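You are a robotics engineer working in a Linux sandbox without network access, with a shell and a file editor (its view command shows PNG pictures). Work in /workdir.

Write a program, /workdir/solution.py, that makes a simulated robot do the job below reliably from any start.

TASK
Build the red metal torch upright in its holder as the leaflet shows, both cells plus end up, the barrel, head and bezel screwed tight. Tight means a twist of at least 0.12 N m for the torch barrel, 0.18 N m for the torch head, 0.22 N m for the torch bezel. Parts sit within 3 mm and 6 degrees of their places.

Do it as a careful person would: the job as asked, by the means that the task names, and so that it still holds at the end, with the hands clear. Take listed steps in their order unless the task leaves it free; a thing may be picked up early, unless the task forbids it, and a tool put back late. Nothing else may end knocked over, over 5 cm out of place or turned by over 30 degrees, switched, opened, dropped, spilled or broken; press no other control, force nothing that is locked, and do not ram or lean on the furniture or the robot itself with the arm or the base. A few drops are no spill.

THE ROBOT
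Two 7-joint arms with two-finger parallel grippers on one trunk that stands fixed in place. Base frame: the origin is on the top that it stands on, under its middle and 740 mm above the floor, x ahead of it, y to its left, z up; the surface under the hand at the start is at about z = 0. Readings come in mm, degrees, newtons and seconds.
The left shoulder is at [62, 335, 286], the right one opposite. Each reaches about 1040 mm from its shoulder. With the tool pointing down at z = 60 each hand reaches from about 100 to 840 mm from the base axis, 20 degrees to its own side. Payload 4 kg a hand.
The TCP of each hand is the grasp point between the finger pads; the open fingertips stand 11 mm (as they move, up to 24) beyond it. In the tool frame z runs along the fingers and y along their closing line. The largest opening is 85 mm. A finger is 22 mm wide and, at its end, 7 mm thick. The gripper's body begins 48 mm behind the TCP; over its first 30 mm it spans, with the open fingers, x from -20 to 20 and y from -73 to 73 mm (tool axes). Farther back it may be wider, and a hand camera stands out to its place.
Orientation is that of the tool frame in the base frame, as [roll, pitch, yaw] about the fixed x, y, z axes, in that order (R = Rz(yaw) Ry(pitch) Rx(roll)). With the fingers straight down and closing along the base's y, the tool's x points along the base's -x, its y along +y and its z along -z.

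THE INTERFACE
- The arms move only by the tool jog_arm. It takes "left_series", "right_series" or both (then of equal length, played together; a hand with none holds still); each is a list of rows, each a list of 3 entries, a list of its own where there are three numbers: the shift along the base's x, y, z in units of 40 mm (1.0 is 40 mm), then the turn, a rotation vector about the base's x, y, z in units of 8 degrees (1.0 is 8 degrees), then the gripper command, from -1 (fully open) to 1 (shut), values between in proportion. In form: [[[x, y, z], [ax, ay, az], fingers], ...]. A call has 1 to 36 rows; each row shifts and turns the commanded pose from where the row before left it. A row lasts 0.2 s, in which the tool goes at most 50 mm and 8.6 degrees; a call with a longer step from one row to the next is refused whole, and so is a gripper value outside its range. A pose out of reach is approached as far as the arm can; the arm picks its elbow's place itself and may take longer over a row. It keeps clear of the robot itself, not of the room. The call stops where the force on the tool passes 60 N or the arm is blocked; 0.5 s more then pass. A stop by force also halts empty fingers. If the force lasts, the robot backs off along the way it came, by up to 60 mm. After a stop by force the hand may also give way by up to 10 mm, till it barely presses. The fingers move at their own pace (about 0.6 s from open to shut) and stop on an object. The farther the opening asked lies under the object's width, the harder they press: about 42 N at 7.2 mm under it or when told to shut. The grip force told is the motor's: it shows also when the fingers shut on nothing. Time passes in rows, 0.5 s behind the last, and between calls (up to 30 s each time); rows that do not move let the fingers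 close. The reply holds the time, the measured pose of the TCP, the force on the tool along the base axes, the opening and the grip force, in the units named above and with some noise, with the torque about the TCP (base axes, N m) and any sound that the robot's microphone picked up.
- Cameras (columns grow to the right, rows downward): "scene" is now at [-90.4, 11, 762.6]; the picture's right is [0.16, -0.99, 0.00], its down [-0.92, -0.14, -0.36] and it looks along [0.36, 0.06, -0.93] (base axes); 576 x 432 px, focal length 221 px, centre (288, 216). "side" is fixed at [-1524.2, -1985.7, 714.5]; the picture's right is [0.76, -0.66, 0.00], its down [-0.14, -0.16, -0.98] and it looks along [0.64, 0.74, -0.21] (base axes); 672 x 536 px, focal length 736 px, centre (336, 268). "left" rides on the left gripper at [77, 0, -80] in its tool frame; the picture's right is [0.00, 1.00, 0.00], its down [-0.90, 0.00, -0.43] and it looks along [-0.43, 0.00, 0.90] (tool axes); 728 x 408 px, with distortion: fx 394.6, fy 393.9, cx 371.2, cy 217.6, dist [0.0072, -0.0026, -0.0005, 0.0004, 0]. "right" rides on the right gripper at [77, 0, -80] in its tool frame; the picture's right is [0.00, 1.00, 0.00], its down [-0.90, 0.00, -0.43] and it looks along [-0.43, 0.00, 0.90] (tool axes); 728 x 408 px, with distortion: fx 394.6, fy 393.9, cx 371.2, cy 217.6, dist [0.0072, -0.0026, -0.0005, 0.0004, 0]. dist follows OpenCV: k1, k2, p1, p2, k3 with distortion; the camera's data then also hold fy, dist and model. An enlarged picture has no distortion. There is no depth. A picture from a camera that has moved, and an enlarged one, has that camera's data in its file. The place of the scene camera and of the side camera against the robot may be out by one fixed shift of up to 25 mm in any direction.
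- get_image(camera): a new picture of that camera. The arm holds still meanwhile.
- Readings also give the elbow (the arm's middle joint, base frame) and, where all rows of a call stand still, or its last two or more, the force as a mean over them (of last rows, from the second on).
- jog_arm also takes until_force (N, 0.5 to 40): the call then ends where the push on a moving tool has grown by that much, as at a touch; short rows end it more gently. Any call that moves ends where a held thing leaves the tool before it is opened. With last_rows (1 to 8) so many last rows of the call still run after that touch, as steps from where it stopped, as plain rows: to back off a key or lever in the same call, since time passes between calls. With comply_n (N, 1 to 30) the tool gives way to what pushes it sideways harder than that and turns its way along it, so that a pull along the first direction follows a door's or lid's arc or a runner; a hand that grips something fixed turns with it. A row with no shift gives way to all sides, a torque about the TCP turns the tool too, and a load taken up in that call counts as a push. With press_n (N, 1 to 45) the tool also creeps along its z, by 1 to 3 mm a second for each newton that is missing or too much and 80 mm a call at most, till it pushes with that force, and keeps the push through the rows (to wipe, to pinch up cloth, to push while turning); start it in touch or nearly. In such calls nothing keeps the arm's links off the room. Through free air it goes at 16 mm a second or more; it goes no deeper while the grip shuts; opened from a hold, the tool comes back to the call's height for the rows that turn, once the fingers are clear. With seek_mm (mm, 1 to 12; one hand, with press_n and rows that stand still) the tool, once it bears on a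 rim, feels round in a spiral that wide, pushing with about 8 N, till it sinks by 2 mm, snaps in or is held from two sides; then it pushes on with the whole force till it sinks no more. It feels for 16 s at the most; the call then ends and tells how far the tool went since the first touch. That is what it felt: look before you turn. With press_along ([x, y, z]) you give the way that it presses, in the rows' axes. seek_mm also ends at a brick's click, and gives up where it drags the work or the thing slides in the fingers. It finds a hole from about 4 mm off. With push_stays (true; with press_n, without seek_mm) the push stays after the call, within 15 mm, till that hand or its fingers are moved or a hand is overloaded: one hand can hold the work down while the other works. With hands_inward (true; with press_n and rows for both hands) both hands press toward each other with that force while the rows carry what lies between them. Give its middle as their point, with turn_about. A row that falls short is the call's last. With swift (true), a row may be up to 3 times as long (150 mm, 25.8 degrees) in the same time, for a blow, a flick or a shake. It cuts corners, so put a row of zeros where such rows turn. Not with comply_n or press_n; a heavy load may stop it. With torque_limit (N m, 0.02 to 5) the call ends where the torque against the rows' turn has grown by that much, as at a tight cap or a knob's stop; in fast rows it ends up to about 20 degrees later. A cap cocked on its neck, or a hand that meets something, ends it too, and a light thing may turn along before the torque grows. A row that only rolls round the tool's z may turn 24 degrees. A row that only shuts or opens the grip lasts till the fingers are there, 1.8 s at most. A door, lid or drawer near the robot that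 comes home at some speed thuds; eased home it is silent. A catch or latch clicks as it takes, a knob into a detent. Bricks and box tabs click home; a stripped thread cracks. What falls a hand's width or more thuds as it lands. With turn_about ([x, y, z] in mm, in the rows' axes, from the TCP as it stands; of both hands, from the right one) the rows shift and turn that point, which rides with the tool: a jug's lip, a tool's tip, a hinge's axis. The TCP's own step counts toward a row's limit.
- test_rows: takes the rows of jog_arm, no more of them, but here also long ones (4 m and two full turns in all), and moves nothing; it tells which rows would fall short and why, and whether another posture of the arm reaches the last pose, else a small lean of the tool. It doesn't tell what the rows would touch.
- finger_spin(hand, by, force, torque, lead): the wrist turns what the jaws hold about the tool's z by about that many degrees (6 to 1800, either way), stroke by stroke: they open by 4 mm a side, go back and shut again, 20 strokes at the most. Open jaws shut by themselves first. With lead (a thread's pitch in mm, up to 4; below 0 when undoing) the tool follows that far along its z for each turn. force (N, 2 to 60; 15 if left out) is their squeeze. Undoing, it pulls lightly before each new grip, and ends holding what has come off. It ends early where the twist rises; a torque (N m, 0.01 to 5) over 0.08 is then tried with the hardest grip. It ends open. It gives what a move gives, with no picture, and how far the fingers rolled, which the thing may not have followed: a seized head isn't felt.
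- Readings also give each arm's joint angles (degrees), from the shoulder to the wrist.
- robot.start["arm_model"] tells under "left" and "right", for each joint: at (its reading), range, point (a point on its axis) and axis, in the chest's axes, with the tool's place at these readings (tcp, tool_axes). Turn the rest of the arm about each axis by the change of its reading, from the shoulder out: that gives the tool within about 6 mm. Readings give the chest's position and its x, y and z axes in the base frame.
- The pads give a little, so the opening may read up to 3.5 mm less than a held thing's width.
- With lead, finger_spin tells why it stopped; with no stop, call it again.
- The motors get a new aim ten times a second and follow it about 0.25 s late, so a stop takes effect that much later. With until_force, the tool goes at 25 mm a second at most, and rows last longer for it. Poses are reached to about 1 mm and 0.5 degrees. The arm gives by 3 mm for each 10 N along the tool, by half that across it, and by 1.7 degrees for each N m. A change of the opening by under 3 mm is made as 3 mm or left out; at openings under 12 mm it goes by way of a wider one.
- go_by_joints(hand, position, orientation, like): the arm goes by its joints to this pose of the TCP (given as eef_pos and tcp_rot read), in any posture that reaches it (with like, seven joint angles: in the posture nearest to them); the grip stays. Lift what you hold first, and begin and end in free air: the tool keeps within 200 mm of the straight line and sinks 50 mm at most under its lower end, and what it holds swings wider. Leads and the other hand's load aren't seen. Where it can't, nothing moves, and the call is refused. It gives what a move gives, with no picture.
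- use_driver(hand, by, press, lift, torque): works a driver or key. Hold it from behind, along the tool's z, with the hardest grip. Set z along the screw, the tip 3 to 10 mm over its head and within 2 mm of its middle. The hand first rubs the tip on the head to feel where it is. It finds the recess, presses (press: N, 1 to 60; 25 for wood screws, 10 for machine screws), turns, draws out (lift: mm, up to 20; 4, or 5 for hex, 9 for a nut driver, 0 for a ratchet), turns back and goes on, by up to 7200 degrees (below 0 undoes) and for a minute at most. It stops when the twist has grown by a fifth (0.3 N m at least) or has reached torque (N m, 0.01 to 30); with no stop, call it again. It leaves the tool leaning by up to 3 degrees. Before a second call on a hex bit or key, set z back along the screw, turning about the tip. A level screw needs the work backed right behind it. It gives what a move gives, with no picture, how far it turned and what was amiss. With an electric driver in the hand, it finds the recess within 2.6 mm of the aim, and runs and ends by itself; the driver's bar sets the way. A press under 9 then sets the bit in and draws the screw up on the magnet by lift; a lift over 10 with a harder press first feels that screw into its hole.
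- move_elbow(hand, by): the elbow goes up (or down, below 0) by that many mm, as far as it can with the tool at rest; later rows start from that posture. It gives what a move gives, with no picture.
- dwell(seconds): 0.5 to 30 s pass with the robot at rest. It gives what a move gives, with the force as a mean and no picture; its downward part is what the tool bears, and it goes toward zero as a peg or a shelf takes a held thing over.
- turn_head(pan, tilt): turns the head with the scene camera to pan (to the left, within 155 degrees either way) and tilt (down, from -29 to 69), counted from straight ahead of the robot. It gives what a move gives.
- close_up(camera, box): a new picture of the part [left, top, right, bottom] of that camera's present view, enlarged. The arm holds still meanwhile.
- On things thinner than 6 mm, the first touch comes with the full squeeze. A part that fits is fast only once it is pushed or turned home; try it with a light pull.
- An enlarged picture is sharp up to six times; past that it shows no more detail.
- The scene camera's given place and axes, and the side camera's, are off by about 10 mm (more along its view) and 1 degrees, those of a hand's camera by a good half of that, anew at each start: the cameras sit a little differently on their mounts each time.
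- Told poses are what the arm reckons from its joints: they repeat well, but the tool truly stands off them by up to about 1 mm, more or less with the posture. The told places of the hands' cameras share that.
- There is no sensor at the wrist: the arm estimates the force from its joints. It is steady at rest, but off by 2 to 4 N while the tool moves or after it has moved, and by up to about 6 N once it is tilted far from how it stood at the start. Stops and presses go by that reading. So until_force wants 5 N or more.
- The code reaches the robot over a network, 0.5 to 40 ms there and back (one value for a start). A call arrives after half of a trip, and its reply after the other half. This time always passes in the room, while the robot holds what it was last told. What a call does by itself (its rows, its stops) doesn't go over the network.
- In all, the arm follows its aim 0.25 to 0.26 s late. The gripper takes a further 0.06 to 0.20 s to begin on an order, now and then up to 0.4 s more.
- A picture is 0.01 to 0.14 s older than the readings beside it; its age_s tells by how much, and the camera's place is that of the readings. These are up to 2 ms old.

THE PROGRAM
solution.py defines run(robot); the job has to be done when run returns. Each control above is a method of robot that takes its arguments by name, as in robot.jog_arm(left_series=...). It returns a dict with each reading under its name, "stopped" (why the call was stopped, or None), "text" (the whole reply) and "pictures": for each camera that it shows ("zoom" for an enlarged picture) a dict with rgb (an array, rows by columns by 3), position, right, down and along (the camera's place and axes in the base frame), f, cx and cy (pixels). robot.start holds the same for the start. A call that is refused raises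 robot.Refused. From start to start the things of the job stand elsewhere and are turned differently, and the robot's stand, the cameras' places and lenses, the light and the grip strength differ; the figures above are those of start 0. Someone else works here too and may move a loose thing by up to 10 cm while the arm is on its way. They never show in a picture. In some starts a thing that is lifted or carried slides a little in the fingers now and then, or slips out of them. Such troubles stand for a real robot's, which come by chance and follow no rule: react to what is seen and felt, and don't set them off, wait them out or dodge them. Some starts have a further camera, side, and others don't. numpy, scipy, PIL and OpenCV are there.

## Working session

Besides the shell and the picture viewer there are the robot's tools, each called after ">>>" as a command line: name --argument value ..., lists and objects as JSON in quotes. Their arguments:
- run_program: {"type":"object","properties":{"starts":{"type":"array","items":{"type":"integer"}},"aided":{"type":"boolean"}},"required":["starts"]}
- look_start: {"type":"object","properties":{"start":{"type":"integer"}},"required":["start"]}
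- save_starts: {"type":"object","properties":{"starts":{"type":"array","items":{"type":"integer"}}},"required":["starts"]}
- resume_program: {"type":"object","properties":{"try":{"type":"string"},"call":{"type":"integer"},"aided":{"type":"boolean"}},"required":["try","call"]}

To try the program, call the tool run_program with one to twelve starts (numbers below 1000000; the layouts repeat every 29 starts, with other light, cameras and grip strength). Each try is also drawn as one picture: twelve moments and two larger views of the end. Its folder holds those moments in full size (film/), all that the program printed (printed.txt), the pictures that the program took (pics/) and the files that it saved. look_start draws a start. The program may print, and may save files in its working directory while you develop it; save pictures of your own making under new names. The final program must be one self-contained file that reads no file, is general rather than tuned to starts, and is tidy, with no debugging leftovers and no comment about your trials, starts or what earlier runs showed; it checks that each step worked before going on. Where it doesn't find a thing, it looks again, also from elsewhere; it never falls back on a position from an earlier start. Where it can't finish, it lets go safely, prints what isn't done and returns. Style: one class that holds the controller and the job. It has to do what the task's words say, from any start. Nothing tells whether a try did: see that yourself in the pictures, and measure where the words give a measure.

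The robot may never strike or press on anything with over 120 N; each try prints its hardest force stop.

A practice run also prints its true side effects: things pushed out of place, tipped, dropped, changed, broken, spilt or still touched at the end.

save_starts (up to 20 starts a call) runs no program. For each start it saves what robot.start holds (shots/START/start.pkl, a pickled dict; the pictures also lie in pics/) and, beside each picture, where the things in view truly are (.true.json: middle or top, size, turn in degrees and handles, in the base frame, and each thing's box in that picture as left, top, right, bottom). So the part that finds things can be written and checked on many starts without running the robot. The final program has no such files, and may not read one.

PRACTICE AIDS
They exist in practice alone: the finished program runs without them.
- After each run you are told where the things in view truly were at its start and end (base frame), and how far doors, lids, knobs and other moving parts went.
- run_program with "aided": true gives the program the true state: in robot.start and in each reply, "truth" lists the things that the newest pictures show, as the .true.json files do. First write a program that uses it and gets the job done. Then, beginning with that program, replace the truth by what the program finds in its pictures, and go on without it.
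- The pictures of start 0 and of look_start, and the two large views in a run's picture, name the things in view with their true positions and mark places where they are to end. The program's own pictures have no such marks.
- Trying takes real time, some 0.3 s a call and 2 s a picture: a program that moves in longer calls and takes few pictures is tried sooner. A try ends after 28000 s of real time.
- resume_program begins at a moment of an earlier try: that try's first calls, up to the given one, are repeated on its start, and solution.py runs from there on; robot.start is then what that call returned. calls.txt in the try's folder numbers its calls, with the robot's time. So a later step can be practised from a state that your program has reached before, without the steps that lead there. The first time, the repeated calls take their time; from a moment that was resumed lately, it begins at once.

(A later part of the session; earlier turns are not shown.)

```bash
cd /workdir/dev; cat p0_head.py p4_ctl.py
```

```text
"""Builds the metal torch in its holder, in the leaflet's order. Lengths are in mm, angles in degrees."""
import functools
import warnings
from types import SimpleNamespace as Record

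import cv2
import numpy as np
from scipy import ndimage
from scipy.optimize import least_squares
from scipy.spatial.transform import Rotation

# A level tool has many equal sets of roll, pitch and yaw; any of them will do.
warnings.filterwarnings("ignore", "Gimbal lock")



# ---------------------------------------------------------------- the job

class TorchJob:
    def __init__(self, robot):
        self.robot = robot
        self.state = robot.start
        self.rng = np.random.default_rng(0)
        self.arms = {h: arm_from(robot.start["arm_model"][h], np.array(robot.start["chest position"])) for h in HANDS}
        self.opening = {h: 85.0 for h in HANDS}
        self.load = {h: None for h in HANDS}
        self.lens, self.correction = {}, {h: np.zeros(6) for h in HANDS}
        for hand in HANDS:
            lens, (p, R) = picture_from(robot.start["pictures"][hand]), self.pose(hand)
            lens.at, lens.axes = R.T @ (lens.at - p), R.T @ lens.axes
            self.lens[hand] = lens
        self.fixed = list(MAST)
        for arm in self.arms.values():
            x, y, z = arm.shoulder
            self.fixed += [cylinder((x, y, 0), (x, y, z), 48), cylinder((x - 36, y, 0), (x - 36, y, 110), 32)]
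        self.berth = BERTHS[0]
        self.room = None
        self.bulk = None
        self.views = []
        self.leaflets = []
        self.things = []
        self.phantoms = []
        self.stack = []
        self.tint = {}
        self.last_seen = {}
        self.holder = None
        self.setbacks = 0

    # ------------------------------------------------------------ readings and moves

    def call(self, control, **arguments):
        try:
            reply = getattr(self.robot, control)(**arguments)
        except self.robot.Refused as refusal:
            raise Setback("%s was refused: %s" % (control, refusal))
        if "left_eef_pos" in reply:
            self.state = reply
        return reply

    def pose(self, hand):
        return (np.array(self.state[hand + "_eef_pos"], float),
                Rotation.from_euler("xyz", self.state[hand + "_tcp_rot"], degrees=True).as_matrix())

    def joints(self, hand):
        return np.array(self.state[hand + "_joint angles"], float)

    def width(self, hand):
        return float(self.state[hand + "_grip_width"])

    def jog(self, hand, steps, **options):
        """Plays (shift, turn) steps; returns why the arm stopped early, or None."""
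        fingers = float(np.clip(1 - self.opening[hand] / 42.5, -1, 1))
        rows = [[[float(v) / 40 for v in shift], [float(v) / 8 for v in turn], fingers] for shift, turn in steps]
        for first in range(0, len(rows), 36):
            stopped = self.call("jog_arm", **{hand + "_series": rows[first:first + 36]}, **options)["stopped"]
            if stopped:
                return stopped
        return None

    def move(self, hand, p, R=None, step=20.0, **options):
        """A straight move of the TCP, in rows of at most step."""
        at, frame = self.pose(hand)
        turn = Rotation.from_matrix((frame if R is None else R) @ frame.T).as_rotvec(degrees=True)
        n = int(max(1, np.ceil(np.linalg.norm(p - at) / step), np.ceil(np.linalg.norm(turn) / 6)))
        return self.jog(hand, [((p - at) / n, turn / n)] * n, **options)

    def set_fingers(self, hand, opening):
        self.opening[hand] = float(np.clip(opening, 0, 85))
        self.jog(hand, [(np.zeros(3), np.zeros(3))])

    # ------------------------------------------------------------ keeping clear

    def robot_balls(self, hand, q=None, width=None):
        """Balls (x, y, z, radius) that fill this arm and its hand."""
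        p, R, points, _ = forward(self.arms[hand], self.joints(hand) if q is None else q)
        width = self.width(hand) if width is None else width
        tool, (centres, radii) = np.vstack([finger_balls(width), body_balls(width)]), link_balls(points)
        return np.vstack([np.c_[tool[:, :3] @ R[0].T + p, tool[:, 3]], np.c_[centres[0], radii]])

    def screens(self, hand, q=None, width=None):
        """Balls for all of the robot that may stand between this hand's camera (or the head's) and the bench."""
        balls = [np.c_[c[:3] + np.linspace(-1, 1, int(2.5 * c[6] / c[7]) + 2)[:, None] * max(c[6] - c[7] / 2, 0) * c[3:6],
                       np.full(int(2.5 * c[6] / c[7]) + 2, 1.05 * c[7])] for c in self.fixed if c[7] < 100]
        for h in HANDS:
            own = self.robot_balls(h, q, width) if h == hand else self.robot_balls(h)
            balls.append(np.delete(own, len(finger_balls(0)), 0) if h == hand else own)
        return np.vstack(balls)

    def solids(self, skip=()):
        return [c for thing in self.things if not any(thing is s for s in skip) for c in thing_cylinders(thing)]

    def room_distance(self, points):
        """Distance to the walls and to the bulky things on the bench."""
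        low, high = self.room
        walls = np.minimum(points[..., :2] - low, high - points[..., :2]).min(-1)
        if self.bulk is None:
            return np.minimum(walls, points[..., 2] - TALLEST)
        index = np.round((points - BENCH[0, 0]) / [CELL, CELL, 2 * CELL]).astype(int)
        index = np.clip(index, 0, np.array(self.bulk.shape) - 1)
        above = np.maximum(points[..., 2] - (self.bulk.shape[2] - 1) * 2 * CELL, 0)
        bulk = self.bulk[index[..., 0], index[..., 1], index[..., 2]] + above
        return np.min([walls, bulk] + [leaflet_distance(points, leaflet) + 3 for leaflet in self.leaflets], 0)

    def clearance(self, hand, q, width, touch=(), load=None, other=PARKED, margin=0):
        """The room to spare round the arm in each posture (below 0: too close), with the other arm in its posture.

        The fingers may be at the things in touch; the hand and its load keep the margin besides."""
        spare = np.full(len(q), -1e3)
        good = ~np.isnan(q[:, 0])
        if not good.any():
            return spare
        p, R, points, _ = forward(self.arms[hand], q[good])

        def placed(balls):
            return np.float32(p[:, None] + balls[:, :3] @ R.transpose(0, 2, 1)), balls[:, 3]

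        def gap(a, ra, b, rb):
            return (np.linalg.norm(a[:, :, None] - b[:, None], axis=-1) - ra[:, None] - rb).min((1, 2))

        (body, rb), (links, rl) = placed(body_balls(width)), link_balls(points)
        tips, rt = placed(finger_balls(width) if load is None else np.vstack([finger_balls(width), load]))
        other = self.robot_balls(OTHER[hand], other)[len(finger_balls(0)):]
        links, upper = np.float32(links), slice(0, 5)
        gaps = [gap(body, rb, links[:, upper], rl[upper]) - 15, gap(tips, rt, links[:, upper], rl[upper]) - 15,
                gap(body[:, [0, 8, 14]], rb[[0, 8, 14]], links[:, 7:12], rl[7:12]) - 20]
        for centres, radii, reserve, solids, floor in ((tips, rt, 1 + margin, self.solids(touch), 50 if touch else 0),
                                                       (body, rb, 4 + margin, self.solids(), 0),
                                                       (links[:, 3:], rl[3:], 12, self.solids(), 0)):
            near = np.minimum(cylinder_distance(centres, solids), self.room_distance(centres) - 3)
            near = np.minimum(near, cylinder_distance(centres, self.fixed) - self.berth)
            gaps += [(np.minimum(near, centres[..., 2] + floor) - radii).min(1) - reserve,
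                     gap(centres, radii, np.float32(other[None, :, :3]), other[:, 3]) - 25]
        spare[good] = np.min(gaps, 0)
        return spare

    def route(self, hand, goal):
        """Postures from the present one to the goal with clear straight lines in joint space between them."""
        arm, ends = self.arms[hand], np.array([self.joints(hand), goal])
        spare = functools.partial(self.clearance, hand, width=self.width(hand), load=self.load_balls(hand),
                                  other=self.joints(OTHER[hand]), margin=10)
        at_ends, weights = spare(ends), np.array([1, 1, 1, 1, 0.7, 0.7, 0.3])

        def advance(a, b):
            """How far the arm gets from a toward b, and whether that is all the way."""
            line = np.linspace(a, b, int(np.abs((b - a) * weights).max() / 1.5) + 2)
            need = np.minimum(0, (at_ends - 2 + 0.25 * np.abs(line[:, None] - ends).max(2)).min(1))
            for first in range(0, len(line), 24):
                blocked = np.flatnonzero(spare(line[first:first + 24]) < need[first:first + 24])
                if len(blocked):
                    return line[max(first + blocked[0] - 3, 0)], False
            return b, True

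        def grow(paths, target):
            nearest = min(paths, key=lambda path: np.linalg.norm((path[-1] - target) * weights))
            reached, whole = advance(nearest[-1], target)
            paths.append(nearest + [reached])
            return whole

        def aim(tries):
            shares = self.rng.random(7) if tries % 3 else self.rng.random()
            scatter = self.rng.normal(0, 8 + tries / 8, 7) - self.rng.random() * np.array([0, 25, 0, 20, 0, 0, 0])
            return np.clip(ends[0] + shares * (goal - ends[0]) + scatter, arm.low + 10, arm.high - 10)

        if advance(*ends)[1]:
            return [goal]
        trees = [[[end]] for end in ends]
        p, R, _, _ = forward(arm, ends)
        for tree, raised in zip(trees, follow(arm, ends, p + 100 * UP, R, 6)):
            if not np.isnan(raised[0]):
                grow(tree, raised)
        for tries in range(500):
            grow(trees[tries % 2], aim(tries))
            if grow(trees[1 - tries % 2], trees[tries % 2][-1][-1]):
                break
        else:
            raise Setback("no clear way for the %s arm" % hand)
        path = trees[0][-1] + trees[1][-1][-2::-1]
        for _ in range(3):
            path = [q for a, b in zip(path, path[1:]) for q in np.linspace(a, b, 3, endpoint=False)] + [path[-1]]
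            short, k = [path[0]], 0
            while k < len(path) - 1:
                k = next((n for n in range(len(path) - 1, k + 1, -1) if advance(path[k], path[n])[1]), k + 1)
                short.append(path[k])
            path = short[::-1]
        return path[-2::-1]

    def travel(self, hand, goal):
        """Takes the arm through free air to this posture, in pieces that are nearly straight for the tool too."""
        arm = self.arms[hand]
        if np.abs(goal - self.joints(hand)).max() < 0.5:
            return
        for target in self.route(hand, goal):
            start = self.joints(hand)
            ends = forward(arm, np.linspace(start, target, 3))[0]
            pieces = int(np.sqrt(np.linalg.norm(ends[1] - (ends[0] + ends[2]) / 2) / 35)) + 1
            for q in np.linspace(start, target, pieces + 1)[1:]:
                p, R, _, _ = forward(arm, q)
                reply = self.call("go_by_joints", hand=hand, position=p[0].tolist(), like=q.tolist(),
                                  orientation=Rotation.from_matrix(R[0]).as_euler("xyz", degrees=True).tolist())
                if reply["stopped"]:
                    raise Setback("the %s arm was stopped: %s" % (hand, reply["stopped"]))

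    def travel_to_any(self, hand, goals):
        """Travels to the first of these postures that can be reached; returns its index."""
        for index, goal in enumerate(goals[:5]):
            try:
                self.travel(hand, goal)
                return index
            except Setback as setback:
                print(setback)
                if self.load[hand] and not self.holding(hand):
                    raise
        raise Setback("the %s arm reaches none of the poses" % hand)

    def parked(self, hand):
        return np.abs(self.joints(hand) - PARKED).max() < 10

    def park(self, hand):
        """Stands the arm up over its own base, above the other arm's work."""
        if not self.parked(hand):
            self.travel_to_any(hand, [PARKED + [0, lean, 0, 0, 0, 0, 0] for lean in (0, 6, -6)])

    def take_turn(self, hand):
        """Gives the bench to this hand."""
        self.park(OTHER[hand])

    # ------------------------------------------------------------ cameras

    def camera_at(self, hand, p, R):
        """The hand's camera with the tool at this pose."""
        lens = self.lens[hand]
        return shifted_camera(changed(lens, at=p + R @ lens.at, axes=R @ lens.axes), self.correction[hand])

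    def corrected(self, picture):
        """The picture with the camera where it is now known to sit."""
        camera = shifted_camera(picture.told, self.correction[picture.hand])
        return changed(picture, at=camera.at, axes=camera.axes)

    def snap(self, hand, point=None, radius=None):
        """A picture from the hand's camera: all of its view, or enlarged round a point."""
        if point is None:
            shot = self.call("get_image", camera=hand)["pictures"][hand]
        else:
            camera = self.camera_at(hand, *self.pose(hand))
            size = np.array(camera.rgb.shape[1::-1])
            half = size * np.clip(1.1 * camera.focal[1] * radius / ((point - camera.at) @ camera.axes[:, 2]) / size[1],
                                  1 / 12, 0.45)
            middle = np.clip(project(camera, point), half, size - half)
            box = np.r_[np.ceil(middle - half), np.floor(middle + half)].astype(int).tolist()
            shot = self.call("close_up", camera=hand, box=box)["pictures"]["zoom"]
        told = picture_from(shot)
        told = changed(told, hand=hand, screens=self.screens(hand))
        return self.corrected(changed(told, told=told))

    # ------------------------------------------------------------ the bench

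    def find_room(self):
        """The arms keep over the bench or where the robot already stood, for walls may adjoin it."""
        self.call("turn_head", pan=0, tilt=69)
        mat = np.zeros(BENCH.shape[:2], bool)
        for shot in (self.robot.start["pictures"]["scene"], self.call("get_image", camera="scene")["pictures"]["scene"]):
            mat |= bench_view(changed(picture_from(shot), screens=np.zeros((0, 4))))[1]
        self.stood = np.vstack([self.robot_balls(h) for h in HANDS] + [[*MAST[2][:3], 70]])
        self.set_room(mat, 15)

    def set_room(self, mat, doubt):
        seen = BENCH[cv2.morphologyEx(np.uint8(mat), cv2.MORPH_OPEN, disc(3)) > 0][:, :2]
        if not len(seen):
            raise Setback("the bench is not seen")
        self.bench = np.percentile(seen, [0.3, 99.7], axis=0)
        low = np.minimum(self.bench[0] + doubt, (self.stood[:, :2] - self.stood[:, 3:]).min(0) - 16)
        high = np.maximum(self.bench[1] - doubt, (self.stood[:, :2] + self.stood[:, 3:]).max(0) + 16)
        self.room = (low, high)

    def lookouts(self, hand, heights=(430, 520), count=500):
        """Random clear postures from which the hand's camera looks down on the bench."""
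        side = np.sign(self.arms[hand].shoulder[1])
        eye = np.c_[self.rng.uniform(-60, 480, count), side * self.rng.uniform(-150, 800, count),
                    self.rng.uniform(*heights, count)]
        R = tool_frame(self.rng.uniform(-180, 180, count), self.rng.uniform(5, 35, count))
        q = inverse(self.arms[hand], eye - R @ self.lens[hand].at, R, self.rng.normal(0, 12, count))
        return q[self.clearance(hand, q, 85, margin=12) > 3]

    def cover(self, hand, spots, wanted, enough):
        """Yields pictures from lookouts, chosen one by one to show as much as possible of what is still wanted."""
        self.set_fingers(hand, 85)
        q = self.lookouts(hand)
        shown = np.zeros((len(q), len(spots)), bool)
        for k, (p, R) in enumerate(zip(*forward(self.arms[hand], q)[:2])):
            camera = self.camera_at(hand, p, R)
            steep = unit(camera.at - spots)[:, 2] > 0.8
            shown[k] = in_frame(camera, project(camera, spots), 25) & steep
            shown[k, shown[k]] = ~screened(camera.at, spots[shown[k]], self.screens(hand, q[k], 85) + [0, 0, 0, 8])
        while len(q):
            gain = shown @ wanted
            k = np.argmax(gain / (1 + np.abs(q - self.joints(hand)).max(1) / 500))
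            if gain[k] < enough:
                return
            try:
                self.take_turn(hand)
                self.travel(hand, q[k])
            except Setback as setback:
                print(setback)
            else:
                wanted[shown[k]] *= 0.25
                yield self.snap(hand)
            q, shown = np.delete(q, k, 0), np.delete(shown, k, 0)

    def survey(self):
        """Looks over the bench with both hands' cameras."""
        x, y = grid(np.arange(max(self.bench[0, 0], -80), min(self.bench[1, 0], 440), 30),
                    np.arange(max(self.bench[0, 1], -720), min(self.bench[1, 1], 820), 30))
        spots = np.c_[x, y, 0 * x]
        spots = spots[cylinder_distance(spots + 20 * UP, self.fixed) > 15]
        wanted = np.ones(len(spots))
        for hand in HANDS:
            own = np.sign(self.arms[hand].shoulder[1]) * spots[:, 1] > -30
            mine = wanted * own if hand == HANDS[0] else wanted
            for picture in self.cover(hand, spots, mine, 22):
                self.views.append(picture)
            wanted = np.where(own, mine, wanted)

    def take_stock(self):
        """Finds the leaflets, the parts and whatever else stands on the bench in the survey's pictures."""
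        pictures = [self.corrected(picture) for picture in self.views]
        shown, bare, paper = np.array([bench_view(picture) for picture in pictures]).swapaxes(0, 1)
        self.set_room(bare.any(0), 0)
        count = np.maximum(shown.sum(0), 1)
        self.leaflets = [leaflet for leaflet in find_leaflets(bare.sum(0) / count, paper.sum(0) / count)
                         if self.on_bench(leaflet.at + 40 * leaflet.R[:, 0], 0)]
        backs = [(leaflet.at + LEAFLET.deep * leaflet.R[:, 0])[:2] for leaflet in self.leaflets]
        self.bench = np.percentile(np.vstack([self.bench, *backs]), [0, 100], axis=0)
        self.things = []
        for thing in self.plausible(gather(pictures, AS_LAID_OUT)):
            if len(self.named(thing.name)) < 1 + (thing.name == "cell") and not self.taken(thing):
                self.things.append(thing)
        for thing in self.things:
            self.raise_onto_plate(thing)
        for hand in HANDS:
            tints_seen = [mat_tint(picture.rgb) for picture in pictures if picture.hand == hand]
            self.tint[hand] = np.median([tint for tint in tints_seen if tint is not None], 0)
        self.map_bulk(pictures, shown, bare)

    def raise_onto_plate(self, thing):
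        """A part that stands over the plate of the holder or of the peg stands on it."""
        for plate in self.named("holder") + self.named("peg"):
            piece, offset = PIECES[plate.name][0], (thing.at - plate.at) @ plate.R
            if thing.name in GRIP_HEIGHT and upright(thing) and (
                    np.abs(offset[:2] / [1, piece.stretch]) < WIDTH[plate.name] / 2).all():
                thing.at[2] = PLATE

    def on_bench(self, points, margin):
        return ((points[..., :2] > self.bench[0] + margin) & (points[..., :2] < self.bench[1] - margin)).all(-1)

    def named(self, name):
        return [thing for thing in self.things if thing.name == name]

    def plausible(self, things):
        return [thing for thing in things if thing.fit > 0.3 and self.on_bench(thing.at, 0)
                and cylinder_distance(on_axis(thing, 0.5), self.fixed) > 0
                and all(leaflet_distance(thing.at * [1, 1, 0], leaflet) > 0 for leaflet in self.leaflets)]

    def taken(self, thing):
        """Whether a known thing is already where this one seems to be. The barrel may be on the peg."""
        return any(apart(thing, other) < 22 and {thing.name, other.name} != {"barrel", "peg"} for other in self.things)

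    def map_bulk(self, pictures, shown, bare):
        """Carves the room that other things take up: every ray that ends on the mat or on a known part is free."""
        free = np.zeros(BENCH.shape[:2] + (len(LEVELS) + 1,), bool)
        free[..., -1] = True
        known = np.vstack([filling(thing) for thing in self.things] + [[0, 0, -100, 0]]) + [0, 0, 0, 9]
        for picture, seen, through in zip(pictures, shown, bare.copy()):
            through[seen] |= screened(picture.at, BENCH[seen], known)
            through = cv2.morphologyEx(np.uint8(through), cv2.MORPH_CLOSE, disc(1))
            eye = (picture.at - BENCH[0, 0])[1::-1] / CELL
            for k, z in enumerate(LEVELS[LEVELS < picture.at[2] - 60]):
                scale = 1 - z / picture.at[2]
                shrink = np.c_[scale * np.eye(2), (1 - scale) * eye]
                free[..., k] |= cv2.warpAffine(through, shrink, through.shape[::-1], flags=cv2.INTER_NEAREST) > 0
        foot = self.on_bench(BENCH, 12) & ~free[..., 0] & (cylinder_distance(BENCH + 20 * UP, self.fixed) > 25)
        mapped = np.zeros_like(foot)
        for leaflet in self.leaflets:
            back, along, _ = np.moveaxis((BENCH - leaflet.at) @ leaflet.R, -1, 0)
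            mapped |= (back > -60) & (np.abs(along) < LEAFLET.half + np.where(back < 40, 50, 8))
        tall = cv2.dilate(cv2.morphologyEx(np.uint8(foot & ~mapped), cv2.MORPH_OPEN, disc(28 / CELL)), disc(40 / CELL))
        low = cv2.dilate(cv2.morphologyEx(np.uint8(foot & shown.any(0)), cv2.MORPH_OPEN, disc(12 / CELL)), disc(2))
        height = np.where(mapped, 0, np.maximum(tall * TALLEST, low * 60.0))
        taken = ~free & (np.r_[LEVELS, TALLEST] < height[..., None])
        self.bulk = np.float32(ndimage.distance_transform_edt(~taken, (CELL, CELL, 2 * CELL))) - CELL

    def vantages(self, hand, point, radius, distance, tilts=(-5, 35), count=400):
        """Clear postures, nearest first, from which the hand's camera has a free view of a ball round the point."""
        lens, width = self.lens[hand], self.width(hand)
        R = tool_frame(self.rng.uniform(-180, 180, count), self.rng.uniform(*tilts, count))
        sight = unit(np.c_[self.rng.uniform(-0.25, 0.25, count), self.rng.uniform(-0.25, 0.1, count), np.ones(count)])
        reach = self.rng.uniform(*distance, count)[:, None]
        p = point - np.einsum("nij,nj->ni", R, lens.at + reach * sight @ lens.axes.T)
        q = inverse(self.arms[hand], p, R, self.rng.normal(0, 15, count))
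        q = q[self.clearance(hand, q, width, load=self.load_balls(hand), margin=15) > 3]
        q = q[np.argsort(np.abs(q - self.joints(hand)).max(1))]
        return np.array([posture for posture in q if self.sees(hand, posture, width, point, radius)]).reshape(-1, 7)

    def sees(self, hand, q, width, point, radius):
        p, R, _, _ = forward(self.arms[hand], q)
        camera = self.camera_at(hand, p[0], R[0])
        rim = point + radius * np.array([(0, 0), (1, 0), (0, 1), (-1, 0), (0, -1)]) @ camera.axes[:, :2].T
        return in_frame(camera, project(camera, rim), 8).all() and not screened(
            camera.at, rim, self.screens(hand, q, width)).any()
```

```bash
cd /workdir/dev; cat p5_man.py
```

```text
    # ------------------------------------------------------------ measuring

    def pictures_of(self, hand, thing, count):
        """Enlarged pictures of the thing from this many different sides."""
        self.take_turn(hand)
        middle, radius = on_axis(thing, 0.6), (45 if thing.name == "holder" else span(thing.name)) + 8
        pictures, taken = [], []
        for tilts, distance in (((0, 30), (170, 230)), ((-30, 0), (150, 220)), ((10, 45), (130, 190)),
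                                ((-30, 10), (130, 180)), ((-10, 30), (130, 300)))[:count]:
            q = self.vantages(hand, middle, radius, distance, tilts, 700)
            if not len(q):
                q = self.vantages(hand, middle, radius, (130, 300), (-30, 50), 1500)
            p, R, _, _ = forward(self.arms[hand], q)
            sides = np.hstack([R[:, :, 1], 2 * unit(p + R @ self.lens[hand].at - middle)])
            alike = (sides @ np.array(taken).T).max(1) if taken else 0
            order = np.argsort(alike + np.abs(q - self.joints(hand)).max(1) / 250)
            taken.append(sides[order[self.travel_to_any(hand, q[order])]])
            pictures.append(self.snap(hand, middle, radius + 10))
        return pictures

    def around(self, thing):
        """What may hide a part of the thing."""
        others = [other for other in self.things if other is not thing and np.linalg.norm(other.at - thing.at) < 200]
        return others + [self.held(hand) for hand in HANDS if self.load[hand]]

    def calibrate(self, hand, holder):
        """Finds how the hand's camera really sits, from views of the holder from all round it."""
        self.correction[hand], found = fit_mount(self.pictures_of(hand, holder, 5), holder, self.around(holder))
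        holder.at, holder.R = found.at, found.R

    def held(self, hand):
        return out_of_frame(*self.pose(hand), self.load[hand])

    def measure(self, hand, thing, search, doubt=(5, 0.6, 0.01)):
        """The thing's pose as an enlarged picture from here shows it."""
        picture, others = self.snap(hand, on_axis(thing, 0.7), span(thing.name) + search + 3), self.around(thing)
        seen = best_fit(picture, thing, doubt, search, others)
        seen.likeness = likeness(picture, seen, self.tint[hand], others)[0]
        log('   measure', thing.name, seen.at - thing.at, 'lean %.1f fit %.2f like %.2f' % (lean_of(seen), seen.fit, seen.likeness))
        keep(picture, [seen], others)
        return seen

    def judge(self, pictures, guess, search, others):
        """The pose that the pictures show, sought from this guess, with a 'merit' to set against other guesses."""
        seen = joint_fit(pictures, guess, search, others)
        seen.likeness, patches = np.mean([likeness(picture, seen, self.tint[picture.hand], others) for picture in pictures], 0)
        seen.merit = seen.fit + 0.4 * patches - 0.12 * max(abs(lowest(seen) - lowest(guess)) - 2, 0)
        log('      guess %.0f -> lean %.0f low %.1f fit %.2f like %.2f patches %.2f merit %.2f' % (lean_of(guess), lean_of(seen), lowest(seen), seen.fit, seen.likeness, patches, seen.merit))
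        return seen

    def study(self, thing, search=12):
        """The thing's pose, from the hand that sees it from three sides. On the bench it may be any way up."""
        for hand in sorted(HANDS, key=lambda h: self.parked(h) * 150 + abs(np.linalg.norm(self.arms[h].shoulder - thing.at) - 450)):
            try:
                pictures = self.pictures_of(hand, thing, 3)
            except Setback as setback:
                print(setback)
                continue
            judge = functools.partial(self.judge, pictures, search=search, others=self.around(thing))
            found = [judge(thing)]
            found[0].merit += 0.15
            if apart(thing, self.holder) > 15:
                found.append(judge(end_for_end(thing)))
                if not any(map(convincing, found)) and max(seen.likeness for seen in found) > 0:
                    found += [judge(resting(thing.name, lie, spin, on_axis(thing, 0.5)))
                              for lie in lies(thing.name) for spin in spins(thing.name, lie)[::2 if lie % 180 else 24]]
            seen = max(found, key=lambda seen: seen.merit)
            log('   study', thing.name, seen.at, seen.at - thing.at, 'lean %.1f fit %.2f like %.2f' % (lean_of(seen), seen.fit, seen.likeness), truth_of(self, thing.name))
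            for picture in pictures: keep(picture, [seen], self.around(thing))  # dev
            return seen
        raise Setback("no hand gets a good view of the %s" % thing.name)

    def confirm(self, thing):
        """Studies a loose thing and keeps it in mind at its true pose, or forgets it if it is not there."""
        seen = self.study(thing)
        if convincing(seen):
            thing.at, thing.R, thing.studied = seen.at, seen.R, True
            if abs(lean_of(seen) - 90) > 87.5:
                thing.R = Rotation.align_vectors(UP * np.sign(seen.R[2, 2]), seen.R[:, 2])[0].as_matrix() @ seen.R
        else:
            self.forget(thing)
            self.phantoms.append(thing)
        return convincing(seen)

    def loose_parts(self, name):
        return [thing for thing in self.named(name) if not any(thing is part for part in self.stack)]

    def forget(self, thing):
        self.things = [other for other in self.things if other is not thing]
        self.last_seen[thing.name] = on_axis(thing, 0.5)

    def look_round(self, picture, lost=None):
        """Notes the parts that the picture shows in new places. A lost part may lie any way up."""
        tall = [filling(thing) + [0, 0, 0, 4] for thing in self.things if on_axis(thing, 1)[2] > 70]
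        picture = changed(picture, screens=np.vstack([picture.screens, *tall]))
        for thing in self.plausible(spot_things(picture, AS_LAID_OUT + [(lost, lie) for lie in lies(lost)[1:] if lost])):
            disproved = not lost and any(other.name == thing.name and apart(other, thing) < 22 for other in self.phantoms)
            if thing.fit > 0.6 and thing.name in GRIP_HEIGHT and not self.taken(thing) and not disproved:
                log('   new place', thing.name, thing.at, lean_of(thing), thing.fit)
                keep(picture, [thing])
                self.raise_onto_plate(thing)
                self.things.append(changed(thing, studied=False))

    def find(self, step):
        """A loose part for this step. If none is known, it is sought where it was last seen, on the torch and all over."""
        name = step.name

        def known():
            while self.loose_parts(name):
                thing = self.loose_parts(name)[0]
                if getattr(thing, "studied", upright(thing)) or self.confirm(thing):
                    return True
            return False

        for radius in (140, 320, 2000, 2000):
            if known():
                break
            spots = BENCH[::8, ::8].reshape(-1, 3)
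            spots = spots[self.on_bench(spots, 10) & (cylinder_distance(spots + 20 * UP, self.fixed) > 15)]
            away = np.linalg.norm((spots - self.last_seen.get(name, self.holder.at))[:, :2], axis=1)
            spots, wanted = spots[away < radius], np.exp(-away[away < radius] / 400)
            if radius > 320:
                self.things.append(changed(self.seat(step, step.rest), studied=False))
            for hand in sorted(HANDS, key=lambda h: np.linalg.norm(self.arms[h].shoulder - spots.mean(0))):
                pictures = self.cover(hand, spots, wanted, min(4, wanted.sum() / 12))
                while not known() and (picture := next(pictures, None)):
                    self.look_round(picture, name)
        if not known():
            raise Setback("the %s is nowhere to be seen" % name)
        return self.loose_parts(name)[0]

    # ------------------------------------------------------------ planning grips

    def descent_room(self, hand, q, low, R, hover, opening, touch, load):
        """The room to spare as the hand goes from each posture to hover above low, and then straight down."""
        arm = self.arms[hand]
        spare, over = np.full(len(q), 1e3), low + hover[:, None] * UP
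        start = forward(arm, np.nan_to_num(q))[0]
        for p, carrying in ((over, load), (low, None), ((low + over) / 2, None), ((start + over) / 2, load),
                            ((3 * low + over) / 4, None), ((start + 3 * over) / 4, load)):
            q = follow(arm, np.where(spare[:, None] > 0, q, np.nan), p, R)
            spare = np.minimum(spare, self.clearance(hand, q, opening, touch, carrying))
        return spare

    def approaches(self, hand, grip, thing, hovers, opening, touch, look=True):
        """Ways to bring the hand down to its grip on the thing, each from a posture that looks at it as well as may be."""
        arm = self.arms[hand]
        sides, swivel = grid(azimuths(thing, grip), (0, -25, 25, -50, 50, -75, 75))
        low, R = tool_poses(thing, grip, sides)
        fits = self.clearance(hand, inverse(arm, low, R, swivel), opening, touch) > -6
        fits = np.flatnonzero(np.isin(sides, sides[fits]))
        if not len(fits):
            return []
        index, hover = grid(fits, hovers)
        low, R, swivel = (values[index.astype(int)] for values in (low, R, swivel))
        load, heading = filling(into_frame(low[0], R[0], thing)), level_heading(R)
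        high = low + (max(hovers) + 15) * UP
        eye = high + R @ self.lens[hand].at - on_axis(thing, 0.5 + 0.5 * round(thing.R[2, 2]) * on_end(thing))
        lean = np.degrees(np.arctan2((R[:, :, 2] * heading).sum(1), -R[:, 2, 2]))
        back = (eye * heading).sum(1) - eye[:, 2] * np.tan(np.radians(np.clip(0, 12 - lean, 20 - lean)))
        for skimp in (0, 0.5, 1) if look else (0,):
            q = inverse(arm, high - look * (1 - skimp) * np.clip(back, -60, 80)[:, None] * heading, R, swivel)
            spare = self.clearance(hand, q, opening, touch[:1], load) - 4
            k = np.flatnonzero(spare > 0)
            if len(k):
                spare[k] = np.minimum(spare[k], self.descent_room(hand, q[k], low[k], R[k], hover[k], opening, touch, load))
            if (spare > 0).any():
                break
        cost = (np.maximum(8 - spare, 0) * 4 + np.maximum(15 - joint_room(arm, q), 0) + np.abs(swivel) / 5 + 80 * skimp
                + (max(hovers) - hover) / 4 + self.rng.random(len(q)) * 5 * min(self.setbacks, 6))
        return [Record(q=q[k], low=low[k], R=R[k], cost=cost[k], hover=hover[k], opening=opening)
                for k in np.flatnonzero(spare > 0)]

    def plan_carry(self, thing, goals, touch=()):
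        """The best hand, grip and approaches to take the thing to one of the goals, on what is in touch or on the bench."""
        best, lifts = None, (60,) if thing.at[2] > 4 and upright(thing) else (60, 20)
        beside = [thing] + self.stack * int(apart(thing, self.holder) < 30)
        for grip in grips_on(thing):
            width = grip.widths[1]
            for hand in HANDS if best is None or grip.cost + 20 < best.cost else ():
                picks = next(filter(None, (self.approaches(hand, grip, thing, lifts, width + gap, beside)
                                           for gap in (14, 7))), [])
                for goal in goals if picks else ():
                    hover = max([on_axis(t, 1)[2] - goal.at[2] for t in touch], default=25) + 12
                    puts = self.approaches(hand, grip, goal, [hover], width + 7, [thing, *touch], bool(touch))
                    for pick in picks if puts else ():
                        costs = [put.cost + np.abs(put.q - pick.q).max() / 8 for put in puts]
                        cost = (grip.cost + pick.cost + min(costs) + np.abs(pick.q - self.joints(hand)).max() / 12
                                + 3 * (width + 14 - pick.opening) + getattr(goal, "cost", 0))
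                        if best is None or cost < best.cost:
                            best = Record(cost=cost, hand=hand, grip=grip, pick=pick, beside=beside, goal=goal,
                                          puts=[puts[k] for k in np.argsort(costs)])
                    if puts:
                        break
        return best

    def free_places(self, thing, room):
        """Places on the bench with this much room round them, well apart, the handiest for the work first."""
        places = BENCH[::4, ::4].reshape(-1, 3)
        places = places[self.on_bench(places, room + 30) & (places[:, 0] > 0) & (places[:, 0] < 440)]
        near = np.minimum(cylinder_distance(places + 5 * UP, self.solids([thing]) + self.fixed),
                          self.room_distance(places + 5 * UP) - 25)
        shoulders = np.array([arm.shoulder[:2] for arm in self.arms.values()])
        awkward = [np.maximum(np.abs(np.linalg.norm(points[..., None, :2] - shoulders, axis=-1) - 460) - 120, 0)
                   for points in (places, self.holder.at)]
        cost = ((awkward[0] + awkward[1]).min(1) + np.linalg.norm(places - self.holder.at, axis=1) / 5
                - np.minimum(near, room + 40) + np.maximum(150 - cylinder_distance(places, self.fixed), 0))
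        chosen = []
        for place in places[near > room][np.argsort(cost[near > room])]:
            if len(chosen) < 8 and all(np.linalg.norm(place - other) > 70 for other in chosen):
                chosen.append(place)
        return chosen

    def plan_halfway(self, thing, seat, touch):
        """A carry that leaves the thing on the bench where it is easier to take on from."""
        name, others = thing.name, self.things
        stands = [resting(name, 0, 0, place) for place in self.free_places(thing, RADIUS[name] + 25)]
        try:
            self.things = [other for other in others if other is not thing]
            stands = [stand for stand in stands if self.plan_carry(stand, [seat], touch)][:4]
        finally:
            self.things = others
        plan = self.plan_carry(thing, stands)
        # A short part is best let go leaning toward upright, so that it can only tip that way.
        for lie in () if upright(thing) else (90,) if HEIGHT[name] > 45 else (78, 88, 100):
            goals = [resting(name, lie, spin, place)
                     for place in self.free_places(thing, span(name) + 15)[:3] for spin in range(0, 360, 45)]
            while plan is None and (option := self.plan_carry(thing, goals)):
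                goals = [goal for goal in goals if goal is not option.goal]
                plan = option if self.plan_carry(option.goal, stands[:2]) else None
        return plan

    def plan_move(self, thing, seat):
        """The next carry on the thing's way to its seat."""
        for berth in BERTHS:
            self.berth = berth
            plan = self.plan_carry(thing, [seat], self.stack) if upright(thing) else None
            plan = plan or self.plan_halfway(thing, seat, self.stack)
            if plan:
                return plan
        self.berth = BERTHS[0]
        return None
```

```bash
cd /workdir/dev; cat p6_job.py z_final.py
```

```text
    # ------------------------------------------------------------ taking and putting

    def settle(self, hand, p, R):
        """Moves straight to the pose and corrects what is left."""
        for _ in range(3):
            if self.move(hand, p, R, 15):
                raise Setback("the %s hand was stopped on its way" % hand)
            at, frame = self.pose(hand)
            if np.linalg.norm(at - p) < 0.3 and Rotation.from_matrix(R @ frame.T).magnitude() < 0.004:
                return

    def lower(self, hand, height, force=6.0, step=1.0):
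        """Goes straight down till the TCP is at this height or the hand meets something; returns whether it did."""
        for again in range(4):
            before = self.pose(hand)[0][2]
            n = int(np.ceil((before - height) / step))
            if n < 1 or not self.jog(hand, [((height - before) / n * UP, np.zeros(3))] * n, until_force=force):
                return False
            if (again and before - self.pose(hand)[0][2] < 1.5) or (self.load[hand] and not self.holding(hand)):
                break
            step = min(step, 1.0)
        return True

    def rise(self, hand, height):
        """Goes straight up till the TCP is at this height."""
        for _ in range(3):
            p = self.pose(hand)[0]
            if p[2] > height - 1 or not self.move(hand, np.r_[p[:2], height], step=12):
                return

    def load_balls(self, hand):
        return filling(self.load[hand]) if self.load[hand] else None

    def holding(self, hand):
        return self.width(hand) > self.opening[hand] + 1.5

    def close_in(self, hand, thing, grip, way, touch):
        """Looks at the thing from this approach and brings the open fingers down round it; returns that pose."""
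        self.take_turn(hand)
        self.set_fingers(hand, way.opening)
        self.travel(hand, way.q)
        seen = self.measure(hand, thing, 10 if on_end(thing) else 4)
        self.look_round(self.snap(hand))
        if not convincing(seen):
            thing.studied = False
            raise Setback("the %s is not where it was" % thing.name)
        thing.at, thing.R = np.r_[seen.at[:2], thing.at[2]], seen.R
        places, frames = tool_poses(thing, grip, azimuths(thing, grip))
        k = np.argmax((frames * way.R).sum((1, 2)))
        if self.descent_room(hand, self.joints(hand)[None], places[[k]], frames[[k]], np.array([way.hover]),
                             way.opening, touch, None)[0] < -2:
            raise Setback("there is less room round the %s than it seemed" % thing.name)
        p, R = places[k], frames[k]
        self.settle(hand, p + way.hover * UP, R)
        seen = self.measure(hand, thing, 3)
        if not convincing(seen) or apart(seen, thing) > 3:
            thing.studied = False
            raise Setback("the %s has moved" % thing.name)
        if self.lower(hand, p[2], 8, 3) and self.pose(hand)[0][2] > p[2] + 2:
            self.rise(hand, p[2] + way.hover)
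            thing.studied = False
            raise Setback("the fingers met something on their way to the %s" % thing.name)
        self.settle(hand, p, R)
        return p, R

    def take(self, thing, plan):
        hand, way = plan.hand, plan.pick
        p, R = self.close_in(hand, thing, plan.grip, way, plan.beside)
        self.set_fingers(hand, grip_opening(thing.name))
        log('gripped', thing.name, rd(self, hand))
        if not plan.grip.widths[0] - 3.2 < self.width(hand) < plan.grip.widths[1] + 2:
            self.set_fingers(hand, way.opening)
            self.rise(hand, p[2] + way.hover)
            thing.studied = False
            raise Setback("the %s does not sit in the fingers as it should" % thing.name)
        self.forget(thing)
        self.load[hand] = changed(into_frame(p, R, thing), grip=plan.grip, width=self.width(hand), origin=thing)
        self.load[hand].image = self.view_load(hand, self.load[hand], 1.5)
        self.rise(hand, p[2] + way.hover)
        self.check_load(hand)

    def view_load(self, hand, expected, search):
        """The held part in the tool's frame as the camera shows it, sought that far from its expected pose."""
        p, R = self.pose(hand)
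        seen = out_of_frame(p, R, expected)
        picture = self.snap(hand, on_axis(seen, 0.7), min(span(seen.name), 60) + 8)
        for reach in (search, 0):
            seen = fit_edges(picture, seen, [1.5, 0.7, 1.5, 0.3, 1.5, 0.3], reach, R)
        keep(picture, [seen])
        seen = into_frame(p, R, seen)
        log('   in hand', seen.at - expected.at, Rotation.from_matrix(seen.R @ expected.R.T).as_rotvec(degrees=True), 'fit %.2f' % seen.fit, self.width(hand))
        return seen

    def slid(self, hand):
        """Whether the held part has slid in the fingers since it was gripped."""
        load = self.load[hand]
        seen = self.view_load(hand, load.image, 0)
        shift, sight = on_axis(seen, 1) - on_axis(load.image, 1), unit(on_axis(seen, 1) - self.lens[hand].at)
        return (abs(self.width(hand) - load.width) > 1.5 or seen.fit < 0.75 * load.image.fit
                or np.linalg.norm(np.cross(shift, sight)) > 2 or abs(shift @ sight) > 6)

    def check_load(self, hand):
        if not self.holding(hand):
            raise Setback("the %s has slipped out of the fingers" % self.load[hand].name)
        if self.slid(hand):
            raise Setback("the %s has slid in the fingers" % self.load[hand].name)

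    def aligned(self, hand, goal):
        """The tool pose nearest to the present one that has the held part at the goal."""
        R, local = self.pose(hand)[1], self.load[hand]
        spins = goal.R @ turns(UP, np.arange(0, 360, 60 if local.name == "cap" else 0.5)) @ local.R.T
        R = spins[np.argmax((spins * R).sum((1, 2)))]
        return goal.at - R @ local.at, R

    def let_go(self, hand, way, height):
        """Opens the fingers and rises to this height."""
        self.last_seen[self.load[hand].name] = on_axis(self.held(hand), 0.5)
        self.load[hand] = None
        self.set_fingers(hand, way.opening)
        self.rise(hand, height)

    def put_on_bench(self, hand, goal, ways, margin=6):
        """Sets the held part down by touch, from this margin above the goal."""
        way = ways[self.travel_to_any(hand, [way.q for way in ways])]
        if margin < 10:
            self.check_load(hand)
        p, R = self.aligned(hand, goal)
        self.settle(hand, p + max(way.hover, margin) * UP, R)
        self.lower(hand, p[2] + margin, 6, 3) or self.lower(hand, p[2] - 4)
        log('set down', goal.name, self.held(hand).at, rd(self, hand))
        if self.holding(hand):
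            self.things.insert(0, thing_at(goal.name, goal.at, goal.R))
        self.let_go(hand, way, p[2] + max(way.hover, 45))

    def aim(self, step, plan):
        """Brings the held part over the torch; returns that approach and the goal as the camera shows it from there."""
        hand, ways = plan.hand, plan.puts
        guide = next(part for part in self.stack if part.name == step.guide)
        for _ in range(3):
            way = ways[self.travel_to_any(hand, [way.q for way in ways])]
            self.check_load(hand)
            seen = self.measure(hand, guide, 3)
            if convincing(seen) and apart(seen, guide) < 4:
                return way, thing_at(step.name, np.r_[seen.at[:2], step.let_go], seen.R if step.name == "cap" else np.eye(3))
            ways = [other for other in ways if other.R[:, 1] @ way.R[:, 1] < 0.9] or ways
        self.doubt_top()
        raise Setback("the %s is not seen in its place" % guide.name)

    def put_in_place(self, step, plan):
        """Sets the held part on the torch and lets it go there; returns where it should then rest."""
        hand, (way, goal) = plan.hand, self.aim(step, plan)
        p, R = self.aligned(hand, goal)

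        def stuck(short):
            self.lower(hand, p[2] - 3)
            log('lowered', step.name, self.held(hand).at, rd(self, hand))
            return self.pose(hand)[0][2] > p[2] + short and self.holding(hand)

        try:
            self.settle(hand, p + way.hover * UP, R)
            self.check_load(hand)
            self.settle(hand, p + (way.hover - 8) * UP, R)
            if stuck(2.5):
                self.jog(hand, [(np.zeros(3), np.zeros(3))] * 3, press_n=8, seek_mm=3, press_along=[0, 0, -1])
                log('sought', note(_J.reply), self.held(hand).at, rd(self, hand))
                if stuck(12 if self.slid(hand) else 4.5):
                    raise Setback("the %s does not go into its place" % step.name)
            if step.name == "led":
                self.lower(hand, p[2] - 7, 12)
                log('pressed', self.held(hand).at, rd(self, hand))
        except Setback:
            self.rise(hand, p[2] + way.hover)
            raise
        self.let_go(hand, way, p[2] + way.hover)
        part = changed(goal, at=np.r_[goal.at[:2], step.rest], studied=False)
        self.things.insert(0, part)
        self.travel(hand, way.q)
        return part

    def press_level(self, part):
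        """Presses the high side of a part that is wedged askew in the torch, with an edge of the shut fingertips."""
        spot = changed(part, at=on_axis(part, 0.85) - 10 * unit(part.R[:, 2] * [1, 1, 0]), R=np.eye(3))
        for tilt, hand in ((tilt, hand) for tilt in (24, 12, 36, -24, 48) for hand in sorted(HANDS, key=self.parked)):
            edge = grip_at(0, (-11 * np.sign(tilt), 0, tip_length(0)), tilt)
            ways = sorted(self.approaches(hand, edge, spot, [20], 0, self.stack + [part], False),
                          key=lambda way: way.cost + np.abs(way.q - self.joints(hand)).max() / 8)
            if ways:
                self.take_turn(hand)
                self.set_fingers(hand, 0)
                way = ways[self.travel_to_any(hand, [way.q for way in ways])]
                self.settle(hand, way.low + 10 * UP, way.R)
                self.lower(hand, way.low[2] - 10, 12)
                log('levelled', rd(self, hand), way.low, truth_of(self, part.name))
                self.rise(hand, way.low[2] + 35)
                part.studied = False
                return self.set_fingers(hand, 60)
        raise Setback("no hand has room to press the %s level" % part.name)

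    def free_hand(self, hand):
        """Sets down what the hand still holds, where there is room."""
        load, held = self.load[hand], self.held(hand)
        if not self.holding(hand):
            self.last_seen[load.name], self.load[hand] = on_axis(held, 0.5), None
            return
        places = sorted(self.free_places(held, span(load.name) + 20), key=lambda place: np.linalg.norm(place - held.at))
        goals = [resting(load.name, 0, 0, place) for place in places] + [load.origin]
        goals += [resting(load.name, 90, spin, place) for place in places for spin in range(0, 360, 45)]
        for goal in goals:
            ways = self.approaches(hand, load.grip, goal, [45], load.grip.widths[1] + 7, [goal], False)
            if ways and apart(goal, self.holder) > 30:
                ways.sort(key=lambda way: way.cost + np.abs(way.q - self.joints(hand)).max() / 8)
                return self.put_on_bench(hand, goal, ways, 35)
        raise Setback("there is no room to set the %s down" % load.name)

    def free_hands(self):
        for hand in HANDS:
            if self.load[hand]:
                self.free_hand(hand)

    # ------------------------------------------------------------ screwing

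    def swing(self, hand, q, thing, sign, opening):
        """How far the hand can swing round the upright thing from each posture, against the clock if sign is 1."""
        arm, angle = self.arms[hand], np.zeros(len(q))
        p, R, _, _ = forward(arm, np.nan_to_num(q))
        for turn in turns(UP, sign * np.arange(10, 130, 10)):
            onward = follow(arm, q, thing.at + (p - thing.at) @ turn.T, turn @ R)
            clear = (self.clearance(hand, onward, opening, self.stack) > 0) & (np.abs(onward - q).max(1) < 25)
            q, angle = np.where(clear[:, None], onward, np.nan), angle + 10 * clear
        return angle

    def plan_strokes(self, thing):
        """The hand, grip and approach that leave most room to turn the thing."""
        plans, opening = [], WIDTH[thing.name] + 9
        for grip in turning_grips(thing.name):
            for hand in HANDS if not plans or grip.cost < min(plan.cost for plan in plans) else ():
                ways = self.approaches(hand, grip, thing, [30], opening, self.stack[::-1])
                if ways:
                    q, low, R = (np.array([getattr(way, field) for way in ways]) for field in ("q", "low", "R"))
                    q = follow(self.arms[hand], q, low, R, 6)
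                    room = np.minimum(sum(self.swing(hand, q, thing, sign, opening) for sign in (1, -1)), 180)
                    plans += [Record(hand=hand, grip=grip, way=way, room=angle, cost=grip.cost + way.cost + 6000 / angle - 33
                                     + np.abs(way.q - self.joints(hand)).max() / 12)
                              for way, angle in zip(ways, room) if angle >= 20]
        if not plans:
            raise Setback("no hand has room to turn the %s" % thing.name)
        return min(plans, key=lambda plan: plan.cost)

    def turn_round(self, hand, thing, angle, lead=0.0, **options):
        """Turns the hand about the thing's axis, against the clock for a positive angle; returns how far it came."""
        (p, R), n = self.pose(hand), int(np.ceil(abs(angle) / 8))
        self.jog(hand, [(lead * angle / 360 / n * UP, angle / n * UP)] * n if n else [],
                 turn_about=((thing.at - p) * [1, 1, 0]).tolist(), **options)
        return Rotation.from_matrix(self.pose(hand)[1] @ R.T).as_rotvec(degrees=True)[2]

    def stroke(self, plan, part, offset, R, angle, twist):
        """Turns the part on by up to this angle, gripped as at this offset and turn; returns whether the twist ended it."""
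        hand, opening = plan.hand, plan.way.opening
        back, ahead = (self.swing(hand, self.joints(hand)[None], part, sign, opening)[0] for sign in (1, -1))
        if back + ahead < 20:
            raise Setback("the arm has no room left to turn the %s" % part.name)
        angle = min(back + ahead, angle)
        self.turn_round(hand, part, min(back, max(angle - min(ahead, 120 if part.turned else 60), 0)))
        frames = turns(UP, np.arange(360)) @ R
        turn = frames[np.argmax((frames * self.pose(hand)[1]).sum((1, 2)))] @ R.T
        self.settle(hand, part.at + turn @ offset, turn @ R)
        self.set_fingers(hand, 0)
        shut = rd(self, hand)  # dev
        if abs(self.width(hand) - WIDTH[part.name]) > 3.2:
            raise Setback("the %s does not sit in the fingers as it should" % part.name)
        before = min(part.turned, THREAD)
        part.turned -= self.turn_round(hand, part, -angle, LEAD * (before < THREAD), torque_limit=twist)
        part.at = part.at - (min(part.turned, THREAD) - before) * LEAD / 360 * UP
        stiff = "torque" in (self.state["stopped"] or "")
        held = rd(self, hand), self.state['stopped']  # dev
        self.set_fingers(hand, opening)
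        log('stroke', back, angle, part.turned, stiff, shut[-14:], held, 'REL', thread_truth(self, part))
        return stiff

    def screw(self, part):
        """Turns the part down its thread till a twist well over what makes it tight has twice stopped the hand.

        Firm strokes with fresh grips then draw it up as far as the pads will take it."""
        plan = self.plan_strokes(part)
        log('strokes', plan.hand, plan.grip.tilt, plan.room, plan.cost, 'REL', thread_truth(self, part))
        try:
            p, R = self.close_in(plan.hand, part, plan.grip, plan.way, self.stack)
        except Setback:
            self.doubt_top()
            raise
        stroke = functools.partial(self.stroke, plan, part, p - part.at, R)
        ends, limit = [], max(part.turned, THREAD) + 240
        try:
            while sum(ends[-3:]) < (2 if part.turned > THREAD + 15 else 3):
                if part.turned > limit:
                    raise Setback("the %s does not get tight" % part.name)
                left = THREAD - 10 - part.turned
                ends.append(stroke(np.clip(left, 40, 120), part.twist + (0.3 if left > 30 else 0.2)))
            for _ in range(5):
                stroke(50, FIRM)
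        finally:
            self.set_fingers(plan.hand, plan.way.opening)
            self.rise(plan.hand, p[2] + plan.way.hover)
        self.travel(plan.hand, plan.way.q)
        rest = next(step.rest for step in STEPS if step.name == part.name)
        home = self.seat(part, rest - THREAD * LEAD / 360)
        seen = self.measure(plan.hand, part, 1.5, (1, 3, 3))
        log('home?', seen.at - home.at, lean_of(seen))
        if not (convincing(seen) and sits_at(seen, home)):
            seen = self.study(part, 6)
            if not (convincing(seen) and sits_at(seen, home)):
                raise Setback("the %s is tight but not seen down in its place" % part.name)
        part.at, part.twist = home.at, 0

    # ------------------------------------------------------------ the job

    def seat(self, step, height):
        return thing_at(step.name, self.holder.at + height * UP, self.holder.R)

    def doubt_top(self):
        """Counts the top part of the torch as loose again, to be studied, unless it is screwed on."""
        if self.stack[-1] is not self.holder and not self.stack[-1].turned:
            self.stack.pop().studied = False

    def make_room(self, thing):
        """Clears a loose part that stands near this one or near the holder out of the way."""
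        def gap(other):
            return min(apart(other, thing), apart(other, self.holder))

        near = [other for name in GRIP_HEIGHT for other in self.loose_parts(name) if other is not thing]
        for other in sorted((other for other in near if gap(other) < 130), key=gap):
            if not self.confirm(other):
                return
            places = [resting(other.name, 0, 0, place) for place in self.free_places(other, RADIUS[other.name] + 25)]
            plan = self.plan_carry(other, [place for place in places if gap(place) > 130])
            if plan:
                self.take(other, plan)
                return self.put_on_bench(plan.hand, plan.goal, plan.puts)
        thing.studied = False
        raise Setback("no hand can take the %s to its place" % thing.name)

    def advance(self, step):
        """Brings the step's part one move nearer to its place, and adds it to the torch once it is seen there."""
        thing, seat = self.find(step), self.seat(step, step.let_go)
        if not sits_at(thing, self.seat(step, step.rest)):
            if step.name == "led" and apart(thing, seat) < 4 and abs(thing.at[2] - seat.at[2]) < 3.5 and upright(thing):
                return self.press_level(thing)
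            plan = self.plan_move(thing, seat)
            if plan is None:
                return self.make_room(thing)
            log('plan', step.name, plan.hand, plan.grip.tilt, plan.grip.height, plan.cost, 'seat' if plan.goal is seat else plan.goal.at)
            self.take(thing, plan)
            if plan.goal is not seat:
                return self.put_on_bench(plan.hand, plan.goal, plan.puts)
            thing = self.put_in_place(step, plan)
            seen = self.measure(plan.hand, thing, 1.5, (1, 3, 3))
            log('in place?', step.name, seen.at - thing.at, truth_of(self, step.name))
            if not (convincing(seen) and sits_at(seen, thing)):
                if step.name == "cell" and not convincing(seen) and len(self.loose_parts("cell")) > 1:
                    self.forget(thing)
                return
        thing.at, thing.R = self.holder.at + step.rest * UP, self.holder.R
        thing.twist, thing.turned = step.twist, 0
        self.stack.append(thing)

    def begin(self):
        self.find_room()
        for hand in HANDS:
            self.rise(hand, self.pose(hand)[0][2] + 90)

    def find_holder(self):
        """Looks over the bench, and finds by the holder how the hands' cameras sit."""
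        self.survey()
        self.take_stock()
        if not self.named("holder"):
            raise Setback("the holder is nowhere to be seen")
        holder = self.named("holder")[0]
        for hand in HANDS[::-1]:
            self.calibrate(hand, holder)
            log('calibrated', hand, self.correction[hand], holder.at)
        self.take_stock()
        self.holder = changed(holder, twist=0, turned=0)
        self.things = [thing for thing in self.things if thing.name != "holder"] + [self.holder]
        self.stack = [self.holder]

    def to_do(self):
        """What is not done yet."""
        jobs = ["screwing the %s tight" % part.name for part in self.stack if part.twist]
        return jobs + ["fitting the " + step.name for step in STEPS[max(len(self.stack) - 1, 0):]]

    def work(self):
        """Does the next thing that is to be done, again and again; gives up after too many tries without headway."""
        tries, best = 0, -1
        while self.to_do() and tries < TRIES:
            try:
                self.free_hands()
                self.berth = BERTHS[0]
                if self.room is None:
                    self.begin()
                elif not self.stack:
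                    self.find_holder()
                elif self.stack[-1].twist:
                    self.screw(self.stack[-1])
                else:
                    self.advance(STEPS[len(self.stack) - 1])
            except FAULTS as setback:
                print(setback)
                if not isinstance(setback, Setback): log(_tb.format_exc())  # dev
                self.setbacks += 1
            tries, headway = tries + 1, sum(1 + (not part.twist) + min(part.turned / THREAD, 1) for part in self.stack)
            if headway > best:
                tries, best, self.setbacks = 0, headway, 0
            checkpoint(self, '%d' % _J.calls)

    def withdraw(self):
        """Sets down what is held and takes the hands away from the work."""
        for action in [self.free_hands] * 3 + [functools.partial(self.park, hand) for hand in HANDS if self.room]:
            try:
                action()
            except FAULTS as setback:
                print(setback)


def run(robot):
    job = TorchJob(robot)
    try:
        job.work()
    finally:
        job.withdraw()
        print("Not done: " + ", ".join(job.to_do()) if job.to_do() else "The torch is built.")
```

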